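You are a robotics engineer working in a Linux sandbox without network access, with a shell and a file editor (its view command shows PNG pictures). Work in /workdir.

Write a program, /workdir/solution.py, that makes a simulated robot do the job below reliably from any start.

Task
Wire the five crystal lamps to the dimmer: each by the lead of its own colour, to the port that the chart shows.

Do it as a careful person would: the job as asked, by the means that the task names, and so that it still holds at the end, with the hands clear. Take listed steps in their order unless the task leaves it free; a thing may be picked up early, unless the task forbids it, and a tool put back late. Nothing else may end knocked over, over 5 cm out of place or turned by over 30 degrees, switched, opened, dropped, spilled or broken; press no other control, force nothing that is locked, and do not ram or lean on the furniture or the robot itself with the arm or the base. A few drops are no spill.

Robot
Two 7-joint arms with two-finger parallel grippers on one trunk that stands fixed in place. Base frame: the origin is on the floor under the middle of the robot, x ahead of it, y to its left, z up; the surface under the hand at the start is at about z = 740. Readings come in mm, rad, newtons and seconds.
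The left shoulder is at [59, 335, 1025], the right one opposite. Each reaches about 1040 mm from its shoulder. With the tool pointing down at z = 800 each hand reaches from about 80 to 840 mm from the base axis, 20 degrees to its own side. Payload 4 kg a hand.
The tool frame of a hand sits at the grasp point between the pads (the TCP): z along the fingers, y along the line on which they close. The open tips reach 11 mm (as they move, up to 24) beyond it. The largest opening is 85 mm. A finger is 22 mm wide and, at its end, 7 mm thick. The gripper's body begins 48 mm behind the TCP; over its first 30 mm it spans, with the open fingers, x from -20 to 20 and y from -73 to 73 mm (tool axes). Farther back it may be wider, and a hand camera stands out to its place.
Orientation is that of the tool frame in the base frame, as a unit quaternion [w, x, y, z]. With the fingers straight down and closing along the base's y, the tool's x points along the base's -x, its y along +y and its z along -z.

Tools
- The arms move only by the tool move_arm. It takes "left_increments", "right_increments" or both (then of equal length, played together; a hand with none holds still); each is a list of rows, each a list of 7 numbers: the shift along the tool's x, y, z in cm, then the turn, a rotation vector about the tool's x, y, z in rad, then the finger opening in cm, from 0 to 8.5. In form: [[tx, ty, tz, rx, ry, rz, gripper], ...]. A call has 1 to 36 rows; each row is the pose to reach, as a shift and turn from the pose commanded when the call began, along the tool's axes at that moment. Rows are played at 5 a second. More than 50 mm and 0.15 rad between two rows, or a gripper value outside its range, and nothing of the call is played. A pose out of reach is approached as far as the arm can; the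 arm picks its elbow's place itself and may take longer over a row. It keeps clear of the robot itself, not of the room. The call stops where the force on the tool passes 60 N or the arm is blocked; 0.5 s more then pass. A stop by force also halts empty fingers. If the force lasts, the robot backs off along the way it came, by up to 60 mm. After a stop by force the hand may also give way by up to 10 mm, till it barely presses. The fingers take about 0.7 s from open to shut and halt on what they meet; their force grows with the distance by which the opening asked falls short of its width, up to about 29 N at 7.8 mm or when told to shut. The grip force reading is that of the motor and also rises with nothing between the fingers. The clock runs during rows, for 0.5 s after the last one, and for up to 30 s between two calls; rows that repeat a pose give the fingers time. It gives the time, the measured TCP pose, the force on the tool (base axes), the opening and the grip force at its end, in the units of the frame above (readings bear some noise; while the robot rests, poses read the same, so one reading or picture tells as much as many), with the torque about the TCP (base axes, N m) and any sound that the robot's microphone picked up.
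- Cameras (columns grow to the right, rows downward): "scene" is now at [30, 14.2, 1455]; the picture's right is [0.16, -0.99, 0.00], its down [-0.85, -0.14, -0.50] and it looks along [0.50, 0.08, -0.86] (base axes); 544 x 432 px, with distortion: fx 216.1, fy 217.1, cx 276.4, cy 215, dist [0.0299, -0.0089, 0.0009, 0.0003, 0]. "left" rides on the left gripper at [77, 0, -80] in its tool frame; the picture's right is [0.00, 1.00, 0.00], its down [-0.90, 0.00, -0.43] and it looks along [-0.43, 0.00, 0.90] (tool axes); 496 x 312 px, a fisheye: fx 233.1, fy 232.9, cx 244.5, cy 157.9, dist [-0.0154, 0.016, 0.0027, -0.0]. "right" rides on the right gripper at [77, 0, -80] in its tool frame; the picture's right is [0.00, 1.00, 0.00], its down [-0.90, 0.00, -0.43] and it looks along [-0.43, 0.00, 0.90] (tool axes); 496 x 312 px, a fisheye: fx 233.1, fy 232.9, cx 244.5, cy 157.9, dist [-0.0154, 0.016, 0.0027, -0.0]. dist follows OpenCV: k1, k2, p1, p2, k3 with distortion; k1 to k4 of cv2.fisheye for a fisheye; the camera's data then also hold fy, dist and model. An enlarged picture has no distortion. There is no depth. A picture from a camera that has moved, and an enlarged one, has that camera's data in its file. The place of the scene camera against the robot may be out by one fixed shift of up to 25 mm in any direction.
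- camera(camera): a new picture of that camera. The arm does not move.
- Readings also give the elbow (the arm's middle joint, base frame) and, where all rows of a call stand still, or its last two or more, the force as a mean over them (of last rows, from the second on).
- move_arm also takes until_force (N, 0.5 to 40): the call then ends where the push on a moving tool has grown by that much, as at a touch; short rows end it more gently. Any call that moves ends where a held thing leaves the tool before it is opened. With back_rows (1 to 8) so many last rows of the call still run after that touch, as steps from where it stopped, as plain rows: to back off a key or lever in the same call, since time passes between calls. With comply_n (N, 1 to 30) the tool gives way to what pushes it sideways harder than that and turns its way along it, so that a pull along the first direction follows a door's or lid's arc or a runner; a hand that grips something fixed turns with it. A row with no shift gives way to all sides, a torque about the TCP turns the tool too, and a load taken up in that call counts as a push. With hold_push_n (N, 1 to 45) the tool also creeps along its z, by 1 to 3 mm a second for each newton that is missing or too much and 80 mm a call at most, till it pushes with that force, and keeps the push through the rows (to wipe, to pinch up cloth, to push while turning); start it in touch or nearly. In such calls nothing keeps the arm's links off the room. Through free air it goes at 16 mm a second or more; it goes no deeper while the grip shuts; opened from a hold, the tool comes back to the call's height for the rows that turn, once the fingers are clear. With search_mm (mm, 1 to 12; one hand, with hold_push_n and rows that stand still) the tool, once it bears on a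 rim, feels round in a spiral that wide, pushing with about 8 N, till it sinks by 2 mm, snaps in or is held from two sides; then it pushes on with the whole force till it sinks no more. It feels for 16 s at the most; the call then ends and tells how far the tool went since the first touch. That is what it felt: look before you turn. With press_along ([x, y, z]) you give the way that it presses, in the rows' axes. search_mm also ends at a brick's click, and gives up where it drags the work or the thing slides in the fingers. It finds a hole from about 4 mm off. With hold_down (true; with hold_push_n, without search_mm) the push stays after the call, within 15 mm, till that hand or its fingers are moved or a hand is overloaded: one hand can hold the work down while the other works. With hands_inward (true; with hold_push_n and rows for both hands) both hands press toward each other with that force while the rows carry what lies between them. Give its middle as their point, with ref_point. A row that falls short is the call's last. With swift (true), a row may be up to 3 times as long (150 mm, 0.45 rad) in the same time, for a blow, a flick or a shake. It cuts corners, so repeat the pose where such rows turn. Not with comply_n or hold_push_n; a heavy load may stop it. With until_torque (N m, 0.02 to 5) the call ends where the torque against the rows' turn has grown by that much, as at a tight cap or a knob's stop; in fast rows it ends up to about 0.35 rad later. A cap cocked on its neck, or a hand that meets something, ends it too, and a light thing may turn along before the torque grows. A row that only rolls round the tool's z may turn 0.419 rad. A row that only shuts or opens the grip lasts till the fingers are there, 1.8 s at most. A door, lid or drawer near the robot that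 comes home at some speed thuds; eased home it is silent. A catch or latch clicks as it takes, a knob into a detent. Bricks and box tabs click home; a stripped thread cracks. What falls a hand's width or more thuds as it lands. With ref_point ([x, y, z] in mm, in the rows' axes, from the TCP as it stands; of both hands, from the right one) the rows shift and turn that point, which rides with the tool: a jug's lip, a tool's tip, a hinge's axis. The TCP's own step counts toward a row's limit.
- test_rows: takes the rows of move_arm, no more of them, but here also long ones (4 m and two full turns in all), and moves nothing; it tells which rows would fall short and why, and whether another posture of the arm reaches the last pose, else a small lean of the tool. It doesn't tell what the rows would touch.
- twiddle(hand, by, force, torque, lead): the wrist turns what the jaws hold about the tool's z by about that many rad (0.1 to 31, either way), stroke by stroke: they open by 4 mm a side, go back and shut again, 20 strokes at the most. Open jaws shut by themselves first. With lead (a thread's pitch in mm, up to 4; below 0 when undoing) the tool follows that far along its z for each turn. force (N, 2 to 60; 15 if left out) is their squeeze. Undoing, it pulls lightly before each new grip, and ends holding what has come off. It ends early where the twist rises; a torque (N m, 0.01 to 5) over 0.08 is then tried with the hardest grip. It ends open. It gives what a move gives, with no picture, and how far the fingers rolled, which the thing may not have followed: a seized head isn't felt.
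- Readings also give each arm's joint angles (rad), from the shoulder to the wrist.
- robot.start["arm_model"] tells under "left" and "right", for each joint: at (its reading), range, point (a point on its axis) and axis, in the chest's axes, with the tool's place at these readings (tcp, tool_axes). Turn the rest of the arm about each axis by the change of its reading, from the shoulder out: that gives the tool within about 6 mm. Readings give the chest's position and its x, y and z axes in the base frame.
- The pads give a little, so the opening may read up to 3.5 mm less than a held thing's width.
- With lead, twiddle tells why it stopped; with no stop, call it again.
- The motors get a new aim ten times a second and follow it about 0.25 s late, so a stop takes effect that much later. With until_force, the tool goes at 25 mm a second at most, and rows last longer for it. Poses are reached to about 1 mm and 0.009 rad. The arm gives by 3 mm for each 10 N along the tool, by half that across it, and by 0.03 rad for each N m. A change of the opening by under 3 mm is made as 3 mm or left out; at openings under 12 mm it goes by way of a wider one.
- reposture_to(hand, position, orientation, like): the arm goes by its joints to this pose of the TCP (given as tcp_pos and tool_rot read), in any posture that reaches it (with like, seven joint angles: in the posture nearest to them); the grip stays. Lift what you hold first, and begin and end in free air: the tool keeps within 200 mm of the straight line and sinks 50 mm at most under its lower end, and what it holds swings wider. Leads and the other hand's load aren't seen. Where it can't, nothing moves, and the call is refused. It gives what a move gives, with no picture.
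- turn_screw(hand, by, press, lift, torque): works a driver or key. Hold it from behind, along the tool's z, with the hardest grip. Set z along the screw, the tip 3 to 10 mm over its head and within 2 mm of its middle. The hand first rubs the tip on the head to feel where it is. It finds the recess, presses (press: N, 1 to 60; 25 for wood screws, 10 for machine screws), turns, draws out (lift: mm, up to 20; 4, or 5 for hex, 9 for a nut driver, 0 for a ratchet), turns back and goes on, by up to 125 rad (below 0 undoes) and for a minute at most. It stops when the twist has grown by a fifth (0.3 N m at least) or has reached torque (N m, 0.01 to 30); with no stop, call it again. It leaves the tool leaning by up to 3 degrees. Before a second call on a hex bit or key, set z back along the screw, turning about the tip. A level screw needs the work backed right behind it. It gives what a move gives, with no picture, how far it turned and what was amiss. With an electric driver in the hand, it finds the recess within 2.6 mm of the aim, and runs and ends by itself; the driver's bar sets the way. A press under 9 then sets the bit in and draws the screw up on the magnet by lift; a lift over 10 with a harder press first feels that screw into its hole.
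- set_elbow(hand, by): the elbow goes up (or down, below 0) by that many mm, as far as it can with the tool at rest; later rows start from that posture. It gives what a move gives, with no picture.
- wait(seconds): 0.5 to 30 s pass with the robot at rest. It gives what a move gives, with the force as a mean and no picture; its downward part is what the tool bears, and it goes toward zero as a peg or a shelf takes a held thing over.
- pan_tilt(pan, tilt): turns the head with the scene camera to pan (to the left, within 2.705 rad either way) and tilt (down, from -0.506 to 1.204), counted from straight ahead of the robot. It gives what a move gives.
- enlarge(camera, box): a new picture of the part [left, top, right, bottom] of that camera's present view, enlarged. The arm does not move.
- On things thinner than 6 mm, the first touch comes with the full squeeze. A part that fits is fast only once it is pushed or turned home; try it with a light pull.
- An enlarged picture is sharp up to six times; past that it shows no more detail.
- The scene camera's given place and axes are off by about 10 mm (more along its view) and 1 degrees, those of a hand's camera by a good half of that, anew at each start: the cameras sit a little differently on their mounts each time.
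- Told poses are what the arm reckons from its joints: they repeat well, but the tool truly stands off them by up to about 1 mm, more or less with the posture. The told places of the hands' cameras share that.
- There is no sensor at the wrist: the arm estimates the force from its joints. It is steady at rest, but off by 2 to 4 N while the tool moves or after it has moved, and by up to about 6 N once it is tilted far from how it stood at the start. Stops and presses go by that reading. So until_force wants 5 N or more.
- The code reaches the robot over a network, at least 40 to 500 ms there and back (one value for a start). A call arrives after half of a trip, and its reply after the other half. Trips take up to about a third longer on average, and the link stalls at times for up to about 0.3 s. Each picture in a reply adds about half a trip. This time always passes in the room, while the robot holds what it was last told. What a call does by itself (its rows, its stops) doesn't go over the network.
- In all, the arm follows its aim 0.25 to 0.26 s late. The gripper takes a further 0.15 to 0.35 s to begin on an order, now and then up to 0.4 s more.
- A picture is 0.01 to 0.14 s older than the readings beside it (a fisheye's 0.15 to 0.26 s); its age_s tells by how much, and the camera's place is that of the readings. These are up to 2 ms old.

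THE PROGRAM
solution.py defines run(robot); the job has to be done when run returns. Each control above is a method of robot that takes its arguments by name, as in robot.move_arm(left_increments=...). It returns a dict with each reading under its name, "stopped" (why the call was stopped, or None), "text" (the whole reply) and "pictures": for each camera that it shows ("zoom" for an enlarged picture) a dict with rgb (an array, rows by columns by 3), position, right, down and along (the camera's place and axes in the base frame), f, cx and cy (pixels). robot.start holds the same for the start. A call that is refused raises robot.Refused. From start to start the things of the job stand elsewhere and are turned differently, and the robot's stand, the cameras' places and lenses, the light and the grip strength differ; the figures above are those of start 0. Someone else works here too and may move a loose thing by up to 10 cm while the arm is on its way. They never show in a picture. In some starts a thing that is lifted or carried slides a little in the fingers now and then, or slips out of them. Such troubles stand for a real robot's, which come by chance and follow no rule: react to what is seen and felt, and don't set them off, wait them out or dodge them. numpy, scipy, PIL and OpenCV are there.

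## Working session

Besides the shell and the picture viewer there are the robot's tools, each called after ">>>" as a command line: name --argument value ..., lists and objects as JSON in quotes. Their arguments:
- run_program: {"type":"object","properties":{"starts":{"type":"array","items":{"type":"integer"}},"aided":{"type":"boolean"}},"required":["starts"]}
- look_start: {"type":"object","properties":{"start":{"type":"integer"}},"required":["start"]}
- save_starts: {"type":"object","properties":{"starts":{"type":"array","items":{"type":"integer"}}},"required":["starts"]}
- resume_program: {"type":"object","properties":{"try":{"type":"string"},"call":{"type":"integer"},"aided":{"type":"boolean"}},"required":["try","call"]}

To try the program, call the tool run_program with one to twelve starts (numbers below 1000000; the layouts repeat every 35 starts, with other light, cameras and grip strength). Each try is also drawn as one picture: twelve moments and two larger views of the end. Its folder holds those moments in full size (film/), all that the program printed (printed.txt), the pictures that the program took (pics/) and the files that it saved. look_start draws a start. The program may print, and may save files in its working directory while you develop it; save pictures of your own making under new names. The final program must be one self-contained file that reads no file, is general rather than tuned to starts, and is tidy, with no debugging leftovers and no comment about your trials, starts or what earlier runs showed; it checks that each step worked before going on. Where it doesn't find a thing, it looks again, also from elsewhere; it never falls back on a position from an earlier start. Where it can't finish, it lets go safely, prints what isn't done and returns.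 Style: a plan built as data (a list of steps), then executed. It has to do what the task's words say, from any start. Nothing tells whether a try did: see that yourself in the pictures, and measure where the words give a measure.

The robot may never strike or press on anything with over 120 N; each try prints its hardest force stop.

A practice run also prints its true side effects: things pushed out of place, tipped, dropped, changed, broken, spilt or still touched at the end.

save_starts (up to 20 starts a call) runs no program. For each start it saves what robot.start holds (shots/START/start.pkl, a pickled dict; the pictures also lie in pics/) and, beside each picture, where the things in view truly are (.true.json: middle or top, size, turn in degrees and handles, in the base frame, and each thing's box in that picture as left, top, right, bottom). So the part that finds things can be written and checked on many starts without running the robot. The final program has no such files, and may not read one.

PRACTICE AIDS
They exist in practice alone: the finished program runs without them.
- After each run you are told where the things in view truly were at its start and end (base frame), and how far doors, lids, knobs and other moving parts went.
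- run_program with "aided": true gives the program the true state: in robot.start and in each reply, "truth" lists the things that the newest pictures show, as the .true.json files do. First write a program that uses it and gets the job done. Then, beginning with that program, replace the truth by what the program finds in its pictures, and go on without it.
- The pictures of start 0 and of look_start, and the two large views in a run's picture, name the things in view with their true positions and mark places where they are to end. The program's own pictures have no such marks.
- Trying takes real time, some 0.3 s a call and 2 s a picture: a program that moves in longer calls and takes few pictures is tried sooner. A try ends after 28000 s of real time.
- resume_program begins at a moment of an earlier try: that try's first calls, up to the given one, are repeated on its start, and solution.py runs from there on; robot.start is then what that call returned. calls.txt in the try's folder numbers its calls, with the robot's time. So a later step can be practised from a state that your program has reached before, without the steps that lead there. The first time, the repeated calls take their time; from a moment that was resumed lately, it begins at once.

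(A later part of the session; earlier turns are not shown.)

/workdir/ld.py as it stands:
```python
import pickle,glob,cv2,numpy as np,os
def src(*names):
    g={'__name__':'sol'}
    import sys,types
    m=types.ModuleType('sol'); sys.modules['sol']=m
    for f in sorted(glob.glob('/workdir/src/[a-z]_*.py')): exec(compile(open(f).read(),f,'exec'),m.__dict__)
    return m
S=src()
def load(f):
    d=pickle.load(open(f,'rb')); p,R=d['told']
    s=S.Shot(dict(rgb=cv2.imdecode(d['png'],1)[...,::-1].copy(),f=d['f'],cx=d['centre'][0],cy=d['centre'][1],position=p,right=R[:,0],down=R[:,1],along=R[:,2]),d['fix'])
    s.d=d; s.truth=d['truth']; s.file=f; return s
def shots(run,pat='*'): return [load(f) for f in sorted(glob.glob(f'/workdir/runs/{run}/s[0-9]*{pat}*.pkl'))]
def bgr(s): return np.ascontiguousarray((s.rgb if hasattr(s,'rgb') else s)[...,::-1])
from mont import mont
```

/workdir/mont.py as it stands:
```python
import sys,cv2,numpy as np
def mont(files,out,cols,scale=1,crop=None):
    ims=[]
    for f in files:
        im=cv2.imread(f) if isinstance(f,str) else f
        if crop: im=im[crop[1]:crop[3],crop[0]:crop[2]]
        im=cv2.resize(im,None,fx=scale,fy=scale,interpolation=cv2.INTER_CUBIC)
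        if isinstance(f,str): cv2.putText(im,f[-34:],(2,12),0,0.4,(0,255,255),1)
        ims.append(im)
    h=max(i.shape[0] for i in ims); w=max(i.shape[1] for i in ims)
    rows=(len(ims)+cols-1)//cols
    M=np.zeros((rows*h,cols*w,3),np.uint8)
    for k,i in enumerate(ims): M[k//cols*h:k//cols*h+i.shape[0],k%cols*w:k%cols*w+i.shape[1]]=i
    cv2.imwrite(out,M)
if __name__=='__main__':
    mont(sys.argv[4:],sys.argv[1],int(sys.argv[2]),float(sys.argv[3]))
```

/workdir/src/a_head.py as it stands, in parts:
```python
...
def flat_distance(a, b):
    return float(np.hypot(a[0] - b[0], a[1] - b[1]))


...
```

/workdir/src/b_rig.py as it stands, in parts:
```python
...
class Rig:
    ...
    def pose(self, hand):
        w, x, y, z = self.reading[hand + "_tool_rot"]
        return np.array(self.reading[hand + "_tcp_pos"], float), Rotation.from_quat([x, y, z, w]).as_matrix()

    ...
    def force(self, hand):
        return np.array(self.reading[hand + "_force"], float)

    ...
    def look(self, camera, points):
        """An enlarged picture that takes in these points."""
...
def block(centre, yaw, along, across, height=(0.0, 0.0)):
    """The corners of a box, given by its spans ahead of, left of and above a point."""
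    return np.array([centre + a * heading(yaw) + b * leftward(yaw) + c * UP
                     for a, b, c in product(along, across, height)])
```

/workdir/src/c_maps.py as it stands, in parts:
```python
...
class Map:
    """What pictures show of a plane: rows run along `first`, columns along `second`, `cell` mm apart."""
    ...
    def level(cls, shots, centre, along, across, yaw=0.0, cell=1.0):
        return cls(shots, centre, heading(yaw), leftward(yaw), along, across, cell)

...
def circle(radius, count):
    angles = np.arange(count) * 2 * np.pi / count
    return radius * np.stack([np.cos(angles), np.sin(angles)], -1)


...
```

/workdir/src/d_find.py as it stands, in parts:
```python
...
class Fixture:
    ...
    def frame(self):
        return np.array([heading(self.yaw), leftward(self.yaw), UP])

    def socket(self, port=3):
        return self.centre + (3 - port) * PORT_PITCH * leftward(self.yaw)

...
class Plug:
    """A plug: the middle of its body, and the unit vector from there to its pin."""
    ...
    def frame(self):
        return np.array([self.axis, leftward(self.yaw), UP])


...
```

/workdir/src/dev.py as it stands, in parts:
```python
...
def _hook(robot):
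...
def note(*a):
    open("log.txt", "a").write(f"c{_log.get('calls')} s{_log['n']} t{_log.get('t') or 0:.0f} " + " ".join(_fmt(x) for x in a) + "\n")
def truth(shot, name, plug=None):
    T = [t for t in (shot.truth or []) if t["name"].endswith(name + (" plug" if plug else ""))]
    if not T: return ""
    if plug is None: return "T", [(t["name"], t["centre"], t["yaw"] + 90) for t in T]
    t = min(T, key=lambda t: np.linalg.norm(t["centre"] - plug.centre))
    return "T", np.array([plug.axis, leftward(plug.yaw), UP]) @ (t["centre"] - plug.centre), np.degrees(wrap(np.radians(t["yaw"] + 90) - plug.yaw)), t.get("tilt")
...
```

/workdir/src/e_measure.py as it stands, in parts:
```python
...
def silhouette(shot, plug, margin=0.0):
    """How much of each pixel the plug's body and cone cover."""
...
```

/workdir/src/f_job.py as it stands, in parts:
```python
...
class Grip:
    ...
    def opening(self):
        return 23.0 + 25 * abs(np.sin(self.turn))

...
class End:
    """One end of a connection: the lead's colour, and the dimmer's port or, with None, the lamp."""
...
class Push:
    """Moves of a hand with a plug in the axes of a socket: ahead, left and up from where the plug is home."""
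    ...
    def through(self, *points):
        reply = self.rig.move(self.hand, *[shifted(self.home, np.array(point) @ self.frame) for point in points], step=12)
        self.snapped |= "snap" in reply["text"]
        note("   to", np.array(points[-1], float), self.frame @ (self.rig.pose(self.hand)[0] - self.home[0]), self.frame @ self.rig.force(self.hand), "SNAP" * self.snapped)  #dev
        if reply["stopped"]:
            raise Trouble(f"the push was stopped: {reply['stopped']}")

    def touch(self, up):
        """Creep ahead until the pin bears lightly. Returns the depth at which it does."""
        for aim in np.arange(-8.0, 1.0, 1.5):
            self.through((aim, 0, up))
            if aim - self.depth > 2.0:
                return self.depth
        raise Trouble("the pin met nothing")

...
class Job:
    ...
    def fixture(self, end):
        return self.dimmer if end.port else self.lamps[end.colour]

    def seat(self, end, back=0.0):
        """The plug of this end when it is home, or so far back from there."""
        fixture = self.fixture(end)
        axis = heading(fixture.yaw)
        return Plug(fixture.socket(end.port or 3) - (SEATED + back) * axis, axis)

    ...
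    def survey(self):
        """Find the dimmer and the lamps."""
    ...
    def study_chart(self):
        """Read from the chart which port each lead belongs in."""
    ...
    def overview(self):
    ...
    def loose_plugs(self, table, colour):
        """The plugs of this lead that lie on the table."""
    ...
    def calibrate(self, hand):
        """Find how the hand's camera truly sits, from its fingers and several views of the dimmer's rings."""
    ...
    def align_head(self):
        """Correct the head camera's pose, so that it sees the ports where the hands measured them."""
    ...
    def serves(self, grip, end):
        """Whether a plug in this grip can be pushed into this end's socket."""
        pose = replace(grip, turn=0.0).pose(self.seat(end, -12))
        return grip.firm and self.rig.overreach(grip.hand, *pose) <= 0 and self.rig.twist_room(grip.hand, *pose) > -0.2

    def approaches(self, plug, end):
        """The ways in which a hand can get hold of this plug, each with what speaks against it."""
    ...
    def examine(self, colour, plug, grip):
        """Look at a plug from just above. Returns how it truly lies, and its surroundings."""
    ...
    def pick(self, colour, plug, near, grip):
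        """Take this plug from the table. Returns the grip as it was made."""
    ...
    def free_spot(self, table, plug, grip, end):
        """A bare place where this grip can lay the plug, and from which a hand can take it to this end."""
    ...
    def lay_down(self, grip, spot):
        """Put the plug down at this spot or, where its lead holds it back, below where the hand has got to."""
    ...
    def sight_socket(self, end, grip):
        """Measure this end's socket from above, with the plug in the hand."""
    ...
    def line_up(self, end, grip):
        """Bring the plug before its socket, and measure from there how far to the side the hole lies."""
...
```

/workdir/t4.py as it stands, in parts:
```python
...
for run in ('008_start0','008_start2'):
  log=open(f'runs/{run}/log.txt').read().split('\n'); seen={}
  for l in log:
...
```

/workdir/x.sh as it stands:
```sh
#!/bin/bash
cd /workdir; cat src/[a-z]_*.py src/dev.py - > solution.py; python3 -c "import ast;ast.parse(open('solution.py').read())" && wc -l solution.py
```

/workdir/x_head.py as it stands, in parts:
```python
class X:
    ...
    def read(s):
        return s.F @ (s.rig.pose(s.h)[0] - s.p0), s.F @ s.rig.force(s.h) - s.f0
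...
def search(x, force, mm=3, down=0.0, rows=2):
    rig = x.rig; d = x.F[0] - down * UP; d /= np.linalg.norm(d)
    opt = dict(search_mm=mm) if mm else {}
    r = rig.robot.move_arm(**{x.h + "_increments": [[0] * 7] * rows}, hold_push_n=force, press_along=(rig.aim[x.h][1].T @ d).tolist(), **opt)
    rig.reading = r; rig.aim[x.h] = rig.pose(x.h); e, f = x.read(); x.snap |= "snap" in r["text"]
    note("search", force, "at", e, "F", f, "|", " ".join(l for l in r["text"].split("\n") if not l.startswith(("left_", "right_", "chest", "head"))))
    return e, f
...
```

```bash
cd /workdir; ./x.sh <<'E'
def run(robot):
    job = Job(_hook(robot)); rig = job.rig
    job.survey(); job.study_chart(); job.calibrate("right"); job.align_head()
    key = min({(654, 35): 5, (670, 84): 2, (606, -21): 4}.items(), key=lambda kv: flat_distance(kv[0], job.dimmer.centre))[1]
    colour, where = {5: ("white", (485, -248)), 2: ("purple", (517, -24)), 4: ("green", (496, -86))}[key]
    _n = note
    def quiet(*a):
        if any(w in str(a[0]) for w in ("TRIAL", "TROUBLE", "HEARD", "hold", "pull", "hole")): _n(*a)
    globals()["note"] = quiet
    plan = [(4, 9, 0), (4, 13, 0), (4, 13, 0.05), ("purple", 9, 0), ("purple", 13, 0.05), ("blue", 9, 0), ("blue", 13, 0.05), (5, 10, 0.025), (4, 5, 0)]
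    for target, D, pitch in plan:
        end = End(colour, target) if isinstance(target, int) else End(target)
        table = job.overview()
        try:
            opts = [(c + 5 * flat_distance(p.centre, where), p, g) for p in job.loose_plugs(table, colour) for c, g in job.approaches(p, end) if g.hand == "right" and job.serves(g, end)]
            _, plug, grip = min(opts, key=lambda o: o[0])
            plug, near = job.examine(colour, plug, grip)
            grip = job.pick(colour, plug, near, grip)
            job.sight_socket(end, grip)
            fx = job.fixture(end); real = end.colour; end2 = end
            _ch = job.check_hold; job.check_hold = lambda c, g, p: _ch(colour, g, p)
            job.line_up(end, grip); job.check_hold = _ch
            home = grip.pose(job.seat(end)); pin = job.seat(end).centre + 16 * fx.frame[0]
            push = Push(rig, "right", home, fx.frame)
            push.through((-13, 0, 0.3)); f0 = fx.frame @ rig.force("right")
            mouth = push.touch(0.3)
            sp = np.column_stack([np.linspace(mouth + 2.5, mouth + 5, 8), circle(4.0, 8) + [0, 0.8]])
            push.through(*sp, (mouth + 5, 0, 0.5))
            aim, y, z, rows = mouth + 5, 0.0, 0.5, []
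            while not push.snapped and aim < 24 and push.depth < mouth + 14:
                f = fx.frame @ rig.force("right") - f0
                rows.append((round(push.depth, 1), *np.round(f).astype(int).tolist()))
                want = np.clip(0.9 * (-f[0] - 4), 0, D)
                y += 0.5 * f[1]; z -= np.clip(0.7 * (want - f[2]), -2, 3)
                aim += 1.3
                R = Rotation.from_rotvec(pitch * want / D * fx.frame[1]).as_matrix()
                push.home = pin + R @ (home[0] - pin), R @ home[1]
                push.through((aim, y, z))
            note("TRIAL", target, D, pitch, grip.tilt, push.snapped, "mouth", mouth, "depth", push.depth, str(rows[-6:]).replace(" ", ""))
            back = push.depth; start = back
            push.through((back, y / 2, -3))
            push.home = home
            for k in range(14):
                back -= 3; push.through((back, 0, -5 if push.depth > start - 7 else 0))
                if push.depth < start - 16: break
            shot = rig.look("right", block(fx.socket(end.port or 3), fx.yaw, (-60, 25), (-60, 60), (-30, 40)))
            held = replace(job.seat(end), centre=job.seat(end).centre + rig.pose("right")[0] - home[0])
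            note("   pull", push.depth, truth(shot, colour, held), truth(shot, "dimmer" if end.port else "lamp"))
        except Trouble as t:
            note("TROUBLE", t)
        if rig.opening["right"] == 0:
            spot = job.free_spot(table, plug, grip, End(colour, 4)); job.lay_down(grip, spot); where = spot.centre
E
```

```text
1341 solution.py
```

>>> run_program --starts '[5,2,4]' --aided true

```text
start 5: the program ran to its end; ended at 576 s after 409 calls; force stops 0; side effects: none; picture: runs/030_start5/film.png
truly, at the start (base frame, mm): orange lead middle [424.0, 101.0, 743.0]; orange plug middle [492.0, 228.0, 747.0], turned -51.0 degrees; orange plug middle [566.0, 139.0, 747.0], turned -51.0 degrees; white lead middle [384.0, -353.0, 742.0]; white plug middle [485.0, -248.0, 747.0], turned -67.0 degrees; white plug middle [529.0, -355.0, 747.0], turned -67.0 degrees; purple lead middle [501.0, -102.0, 743.0]; purple plug middle [646.0, -97.0, 747.0], turned -111.0 degrees; purple plug middle [604.0, -205.0, 747.0], turned -111.0 degrees; blue lead middle [460.0, 463.0, 743.0]; blue plug middle [605.0, 454.0, 747.0], turned -117.0 degrees; blue plug middle [552.0, 350.0, 747.0], turned -117.0 degrees; green lead middle [430.0, 69.0, 743.0]; green plug middle [601.0, 67.0, 747.0], turned -108.0 degrees; green plug middle [498.0, -34.0, 747.0], turned -105.0 degrees; selenite lamp middle [713.0, 223.0, 840.0], turned -81.0 degrees
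truly, at the end (base frame, mm): orange lead middle [423.0, 102.0, 743.0]; orange plug middle [492.0, 228.0, 747.0], turned -51.0 degrees; orange plug middle [565.0, 139.0, 747.0], turned -53.0 degrees; white lead middle [468.0, -33.0, 754.0]; white plug middle [591.0, -48.0, 770.0], turned -91.0 degrees; white plug middle [597.0, -11.0, 770.0], turned -94.0 degrees; purple lead middle [501.0, -102.0, 743.0]; purple plug middle [646.0, -97.0, 747.0], turned -111.0 degrees; purple plug middle [604.0, -205.0, 747.0], turned -111.0 degrees; blue lead middle [460.0, 463.0, 743.0]; blue plug middle [605.0, 454.0, 747.0], turned -117.0 degrees; blue plug middle [552.0, 350.0, 747.0], turned -117.0 degrees; green lead middle [429.0, 70.0, 743.0]; green plug middle [598.0, 64.0, 747.0], turned -111.0 degrees; green plug middle [498.0, -34.0, 747.0], turned -105.0 degrees; lamp dimmer middle [672.0, 18.0, 774.0], turned -96.0 degrees

start 2: the program ran to its end; ended at 411 s after 250 calls; force stops 3, the hardest at 62 N; side effects: amethyst lamp is still touched; picture: runs/030_start2/film.png
truly, at the start (base frame, mm): orange lead middle [448.0, 101.0, 745.0]; orange plug middle [560.0, 195.0, 747.0], turned -75.0 degrees; orange plug middle [593.0, 83.0, 747.0], turned -75.0 degrees; white lead middle [365.0, -216.0, 742.0]; white plug middle [452.0, -100.0, 747.0], turned -60.0 degrees; white plug middle [509.0, -200.0, 747.0], turned -60.0 degrees; purple lead middle [379.0, 17.0, 744.0]; purple plug middle [506.0, 90.0, 747.0], turned -81.0 degrees; purple plug middle [517.0, -24.0, 747.0], turned -83.0 degrees; blue lead middle [477.0, 424.0, 743.0]; blue plug middle [588.0, 518.0, 747.0], turned -73.0 degrees; blue plug middle [621.0, 407.0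, 747.0], turned -73.0 degrees; green lead middle [440.0, 125.0, 743.0]; green plug middle [583.0, 152.0, 747.0], turned -103.0 degrees; green plug middle [557.0, 39.0, 747.0], turned -103.0 degrees; agate lamp middle [724.0, -210.0, 822.0], turned -90.0 degrees
truly, at the end (base frame, mm): orange lead middle [449.0, 101.0, 744.0]; orange plug middle [560.0, 195.0, 747.0], turned -74.0 degrees; orange plug middle [593.0, 83.0, 747.0], turned -74.0 degrees; white lead middle [365.0, -216.0, 742.0]; white plug middle [452.0, -100.0, 747.0], turned -60.0 degrees; white plug middle [509.0, -201.0, 747.0], turned -60.0 degrees; purple lead middle [468.0, -48.0, 751.0]; purple plug middle [515.0, 104.0, 747.0], turned -52.0 degrees; purple plug middle [641.0, -85.0, 770.0], turned -96.0 degrees; blue lead middle [477.0, 424.0, 743.0]; blue plug middle [588.0, 518.0, 747.0], turned -73.0 degrees; blue plug middle [621.0, 407.0, 747.0], turned -73.0 degrees; green lead middle [440.0, 125.0, 743.0]; green plug middle [583.0, 152.0, 747.0], turned -103.0 degrees; green plug middle [557.0, 39.0, 747.0], turned -103.0 degrees; amethyst lamp middle [723.0, -97.0, 827.0], turned -99.0 degrees

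start 4: the program ran to its end; ended at 460 s after 329 calls; force stops 3, the hardest at 78 N; side effects: amethyst lamp is still touched; picture: runs/030_start4/film.png
truly, at the start (base frame, mm): orange lead middle [398.0, 188.0, 744.0]; orange plug middle [542.0, 195.0, 747.0], turned -111.0 degrees; orange plug middle [502.0, 85.0, 747.0], turned -111.0 degrees; white lead middle [395.0, -306.0, 743.0]; white plug middle [540.0, -311.0, 747.0], turned -116.0 degrees; white plug middle [489.0, -416.0, 747.0], turned -116.0 degrees; purple lead middle [374.0, -126.0, 743.0]; purple plug middle [472.0, -20.0, 747.0], turned -69.0 degrees; purple plug middle [520.0, -126.0, 747.0], turned -66.0 degrees; blue lead middle [443.0, 275.0, 743.0]; blue plug middle [510.0, 405.0, 747.0], turned -51.0 degrees; blue plug middle [583.0, 314.0, 747.0], turned -51.0 degrees; green lead middle [367.0, -19.0, 743.0]; green plug middle [503.0, 30.0, 747.0], turned -93.0 degrees; green plug middle [496.0, -86.0, 747.0], turned -94.0 degrees; amethyst lamp middle [684.0, -201.0, 827.0], turned -93.0 degrees
truly, at the end (base frame, mm): orange lead middle [398.0, 188.0, 744.0]; orange plug middle [542.0, 195.0, 747.0], turned -111.0 degrees; orange plug middle [502.0, 85.0, 747.0], turned -111.0 degrees; white lead middle [395.0, -306.0, 743.0]; white plug middle [540.0, -311.0, 747.0], turned -116.0 degrees; white plug middle [489.0, -416.0, 747.0], turned -116.0 degrees; purple lead middle [374.0, -126.0, 743.0]; purple plug middle [472.0, -20.0, 747.0], turned -69.0 degrees; purple plug middle [520.0, -126.0, 747.0], turned -66.0 degrees; blue lead middle [443.0, 275.0, 743.0]; blue plug middle [510.0, 405.0, 747.0], turned -51.0 degrees; blue plug middle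 [583.0, 314.0, 747.0], turned -51.0 degrees; green lead middle [454.0, -217.0, 753.0]; green plug middle [570.0, -295.0, 769.0], turned -95.0 degrees; green plug middle [568.0, -181.0, 770.0], turned -96.0 degrees; amethyst lamp middle [650.0, -192.0, 827.0], turned -98.0 degrees
```

```bash
cd /workdir; for k in 5 2 4; do echo == $k; grep -E "TRIAL|pull|TROUBLE|HEARD" runs/030_start$k/log.txt | cut -d' ' -f1,4- | sed 's/0\.000/0/g; s/the //g' | cut -c1-200; done
```

```text
== 5
c60 TRIAL 4 9 0 0.10 True mouth -6.0 depth 1.9 [(-3.3,-13,-2,7),(-3.2,-16,-2,9),(-2.8,-18,-2,10),(-2.6,-19,-2,10),(-2.3,-20,0,9),(-2.1,-21,-1,10)]
c67    HEARD heard: pop
c68    pull -16.2 [T [-0.18 -0.51 0.50] -0.46 90] [T [[lamp dimmer [709.0 35.0 774.0] 0]]]
c103 TRIAL 4 13 0 0.10 True mouth -6.6 depth 1.3 [(-4.2,-12,-1,6),(-3.9,-14,-2,8),(-3.5,-16,-1,9),(-3.2,-18,-2,11),(-3.1,-21,-2,14),(-2.8,-21,0,12)]
c110    HEARD heard: pop
c111    pull -15.9 [T [-0.16 -0.006 0.60] -0.46 91] [T [[lamp dimmer [709.0 35.0 774.0] 0]]]
c145 TRIAL 4 13 0.05 0.10 True mouth -6.2 depth 1.4 [(-3.9,-12,-2,6),(-3.7,-13,-2,6),(-3.4,-16,-2,9),(-3.1,-18,-2,11),(-3.0,-21,-1,13),(-2.6,-22,-2,14)]
c151    HEARD heard: pop
c153    pull -16.4 [T [-0.56 -0.10 -0.40] -0.46 91] [T [[lamp dimmer [709.0 35.0 774.0] 0]]]
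c185 TRIAL purple 9 0 0.10 True mouth -4.7 depth 1.0 [(-3.5,-9,-1,2),(-3.1,-14,-2,6),(-2.6,-16,-1,8),(-2.2,-19,-1,9),(-2.2,-19,0,10)]
c191    HEARD heard: pop
c193    pull -16.6 [T [0.26 -0.12 -0.60] -0.07 90] [T [[amethyst lamp [764.0 -131.0 827.0] 6.0]]]
c225 TRIAL purple 13 0.05 0.10 True mouth -5.9 depth 1.2 [(-4.2,-8,-1,1),(-4.1,-10,-1,5),(-3.8,-13,-1,7),(-3.3,-17,-1,9),(-2.7,-20,-2,14),(-1.4,-16,0,10)]
c231    HEARD heard: pop
c233    pull -16.8 [T [-0.041 -0.18 0] -0.07 90] [T [[amethyst lamp [764.0 -131.0 827.0] 6.0]]]
c265 TRIAL blue 9 0 0.10 True mouth -5.8 depth 1.0 [(-4.0,-9,-1,1),(-3.7,-12,-1,4),(-3.1,-14,0,8),(-2.8,-16,0,9),(-2.7,-17,0,10),(-2.4,-19,0,10)]
c271    HEARD heard: pop
c273    pull -16.8 [T [-0.48 -0.23 0.10] 0.22 90] [T [[agate lamp [721.0 -256.0 822.0] 3.0]]]
c305 TRIAL blue 13 0.05 0.10 True mouth -6.0 depth 1.5 [(-4.0,-7,-2,2),(-3.9,-10,-2,4),(-3.9,-11,-2,5),(-3.6,-14,-1,7),(-2.5,-16,-1,10),(-2.2,-19,0,13)]
c311    HEARD heard: pop
c313    pull -17.2 [T [0.33 -0.27 0.40] -0.44 91] [T [[agate lamp [722.0 -256.0 822.0] 3.0]]]
c346 TRIAL 5 10 0.025 0.10 True mouth -5.8 depth 1.4 [(-4.1,-9,-2,3),(-3.9,-11,-2,5),(-3.0,-15,-3,7),(-3.0,-16,-1,9),(-2.7,-19,-2,9),(-2.7,-21,-2,11)]
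c355    pull -14.8 [T [-0.06 -0.51 0.40] -0.46 91] [T [[lamp dimmer [701.0 33.0 774.0] -4.0]]]
c394 TRIAL 4 5 0 0.10 True mouth -5.1 depth 6.2 [(-1.8,-14,-1,6),(-1.8,-15,0,5),(1.2,-13,1,4),(3.8,-11,0,5),(4.0,-12,-1,5),(5.2,-13,1,6)]
c405    pull -12.8 [T [-0.53 -0.08 0.20] -0.19 91] [T [[lamp dimmer [680.0 23.0 774.0] -7.0]]]
== 2
c58 TRIAL 4 9 0 0.10 True mouth -7.6 depth 0.15 [(-5.7,-8,-1,3),(-5.4,-10,-1,5),(-5.1,-13,-1,7),(-4.6,-16,-2,9),(-4.1,-18,-1,10),(-3.7,-19,-1,10)]
c64    HEARD heard: pop
c66    pull -18.1 [T [-0.12 -0.07 -0.20] 0.26 90] [T [[lamp dimmer [723.0 97.0 774.0] 14.0]]]
c108 TRIAL 4 13 0 0.10 False mouth -7.2 depth 11.9 [(-0.1,-26,-1,13),(0.9,-28,0,14),(2.6,-26,0,13),(2.6,-28,-1,13),(5.1,-23,1,10),(6.2,-27,-2,15)]
c117    pull -6.6 [T [-4.5 -0.55 2.6] 0.26 95] [T [[lamp dimmer [717.0 93.0 774.0] 12.0]]]
c138 TROUBLE right hand was stopped: stopped in row 1 (right hand): force on tool changed by as much as was asked; commanded pose now lies on row's line, as far along as tool got
c166 TROUBLE pin met nothing
c200 TRIAL purple 13 0.05 0.10 True mouth -2.8 depth 4.1 [(-1.4,-11,-3,2),(-1.0,-14,-1,6),(-0.3,-18,-2,10),(-0.4,-20,-1,14),(0.0,-22,-3,14),(0.1,-21,-1,12)]
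c210    pull -13.4 [T [-2.5 -0.09 0.50] -0.91 90] [T [[amethyst lamp [736.0 -107.0 827.0] -2.0]]]
c224 TROUBLE right hand was stopped: stopped in row 1 (right hand): force on tool passed its limit at 62 N (readings are from after stop); commanded pose is now measured one
c233 TROUBLE right hand was stopped: stopped in row 2 (right hand): force on tool passed its limit at 60 N (readings are from after stop); commanded pose is now measured one
c241 TROUBLE right hand was stopped: stopped in row 2 (right hand): force on tool passed its limit at 60 N (readings are from after stop); commanded pose is now measured one
c250 TROUBLE right hand was stopped: stopped in row 1 (right hand): held thing left tool; commanded pose is now measured one
== 4
c61 TRIAL 4 9 0 0.10 True mouth -7.6 depth 0.77 [(-4.4,-16,-1,10),(-4.3,-17,0,8),(-4.0,-19,-1,10),(-3.7,-20,0,9),(-3.2,-22,-1,9),(-3.1,-23,0,10)]
c68    HEARD heard: pop
c69    pull -18.3 [T [-0.86 0.20 -0.30] -0.36 91] [T [[lamp dimmer [659.0 -31.0 774.0] -11.0]]]
c115 TRIAL 4 13 0 0.10 False mouth -7.4 depth 5.8 [(-1.2,-27,-1,13),(1.1,-24,0,11),(1.2,-28,-1,14),(4.0,-25,0,12),(5.7,-24,0,12),(5.7,-26,-1,13)]
c123    pull -12.5 [T [-5.0 0.34 2.0] -1.4 101] [T [[lamp dimmer [661.0 -32.0 774.0] -10.0]]]
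c157 TRIAL 4 13 0.05 0.10 True mouth -7.7 depth -0.18 [(-5.8,-9,0,3),(-5.2,-12,-1,6),(-4.7,-13,-1,8),(-4.6,-16,-1,9),(-4.1,-16,-1,11),(-3.6,-18,-2,11)]
c164    HEARD heard: pop
c165    pull -17.2 [T [-2.2 0.27 -0.20] -0.05 91] [T [[lamp dimmer [661.0 -32.0 774.0] -10.0]]]
c199 TRIAL purple 9 0 0.10 True mouth -6.1 depth 0.79 [(-3.9,-14,-1,7),(-3.7,-16,-2,9),(-3.5,-17,-1,10),(-3.3,-19,0,10),(-2.9,-20,-1,9),(-2.8,-22,0,10)]
c207    HEARD heard: pop
c208    pull -20.7 [T [-1.9 0.85 0.30] -0.021 90] [T [[amethyst lamp [678.0 -201.0 827.0] -3.0]]]
c243 TRIAL purple 13 0.05 0.10 True mouth -7.2 depth 3.3 [(-3.7,-13,-1,7),(-3.7,-15,-1,9),(-3.4,-17,0,10),(-2.6,-18,-1,12),(1.3,-14,-2,10),(1.6,-14,0,8)]
c252    pull -14.1 [T [-0.96 0.60 0.40] -0.71 93] [T [[amethyst lamp [664.0 -201.0 827.0] -2.0]]]
c290 TRIAL blue 9 0 0.10 True mouth -8.1 depth 1.6 [(-3.7,-16,0,9),(-3.6,-18,0,9),(-3.5,-19,0,10),(-3.0,-20,-1,9),(-2.9,-21,0,10),(-2.4,-23,1,9)]
c299    pull -14.7 [T [-1.7 0.44 0.30] 0.13 93] [T [[agate lamp [655.0 -309.0 822.0] -5.0]]]
c311 TROUBLE right hand was stopped: stopped in row 2 (right hand): force on tool passed its limit at 60 N (readings are from after stop); commanded pose is now measured one
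c320 TROUBLE right hand was stopped: stopped in row 1 (right hand): force on tool passed its limit at 78 N (readings are from after stop); commanded pose is now measured one
c329 TROUBLE right hand was stopped: stopped in row 1 (right hand): force on tool passed its limit at 71 N (readings are from after stop); commanded pose is now measured one
```

```bash
cd /workdir; cat > tv.py <<'E'
import sys
from ld import *
# tv.py cols scale run:firstshot ...   top-view maps of overviews
def top(run,n):
    ss=[load(glob.glob(f'/workdir/runs/{run}/s{k:03d}_*.pkl')[0]) for k in (n,n+1,n+2)]
    c=ss[0].d['points'].mean(0)+[60,0,0]; c[2]=746
    m=S.Map.level(ss,c,(-350,40),(-540,540))
    im=np.clip(m.rgb,0,255).astype(np.uint8)[::-1,::-1,::-1].copy(); cv2.putText(im,f'{run[-7:]} s{n}',(4,380),0,0.8,(0,255,255),2); return im
def overviews(run):
    fs=sorted(glob.glob(f'/workdir/runs/{run}/s*_tiles_scene.pkl')); ns=[int(os.path.basename(f)[1:4]) for f in fs]
    return ns[6::3]
if __name__=='__main__':
    ims=[]
    for a in sys.argv[3:]:
        run,ns=a.split(':'); ov=overviews(run)
        for n in ns.split(','):
            ims.append(top(run,ov[int(n[1:])] if n[0]=='o' else int(n)))
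    mont(ims,'v/a.png',int(sys.argv[1]),float(sys.argv[2]))
E
python3 tv.py 2 0.7 028_start6:o0,o1,o2,o3,o4,o5 028_start5:o0,o3 028_start3:o0,o4
```

```text
(no output)
```

View /workdir/v/a.png

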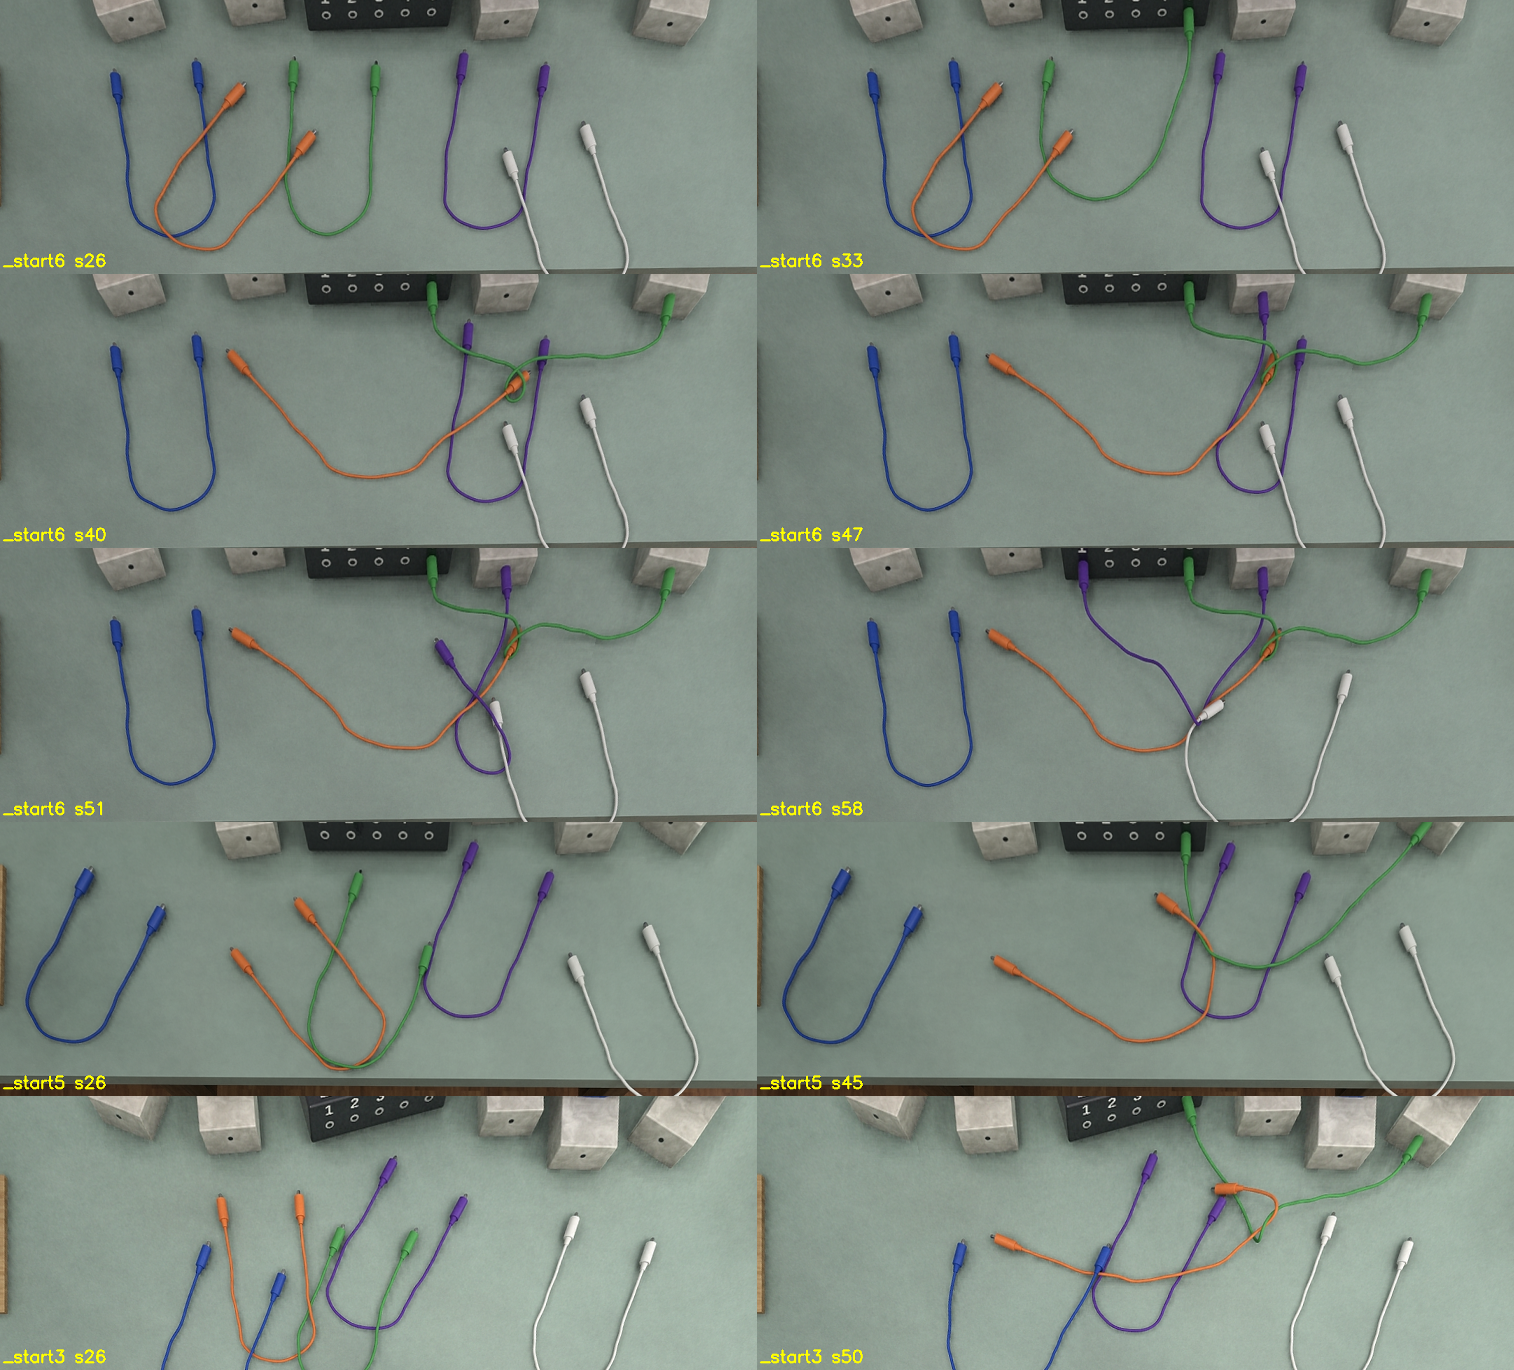

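```bash
cd /workdir; cat > t6.py <<'E'
from ld import *
import re
def holds(runs):
    out=[]
    for run in runs:
        log=open(f'runs/{run}/log.txt').read().split('\n'); prev=''
        col=None; grip=None
        for l in log:
            m=re.search(r'examine (\w+)',l)
            if m: col=m.group(1)
            m2=re.search(r' s(\d+) t\d+ +hold (\S+) (\S+) \[T \[(\S+) (\S+) (\S+)\] (\S+) (\d+)\]',l)
            if m2:
                out.append(dict(run=run,n=int(m2.group(1)),col=col,first='shut' in prev,prev=prev,d=np.array([float(m2.group(k)) for k in (4,5,6)]),tilt=int(m2.group(8)),share=float(m2.group(3))))
            prev=l
    return out
def get(h):
    s=load(glob.glob(f"runs/{h['run']}/s{h['n']:03d}_*.pkl")[0]); P=s.d['points']
    ax=(P[4]-P[0]); ax/=np.linalg.norm(ax); c=P.mean(0)-5.5*ax
    return s,S.Plug(c,ax)
if __name__=='__main__':
    H=holds([f'028_start{k}' for k in range(8)])
    print(len(H),sum(h['first'] for h in H))
    F=[h for h in H if h['first']]
    sel=[h for h in F if abs(h['tilt']-90)>2][:9]+[h for h in F if h['col']=='white'][:5]+F[:4]
    ims=[]
    for h in sel:
        s,p=get(h); im=bgr(s).copy()
        m=(S.silhouette(s,p)>0.5).astype(np.uint8)
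        cv2.drawContours(im,cv2.findContours(m,0,1)[0],-1,(0,255,255),1)
        cv2.putText(im,f"{h['run'][-1]}:{h['n']} p{h['tilt']} {h['d']}",(2,14),0,0.55,(0,255,255),1); ims.append(im)
    mont(ims,'v/a.png',6,0.62)
E
python3 t6.py
```

```text
204 129
```

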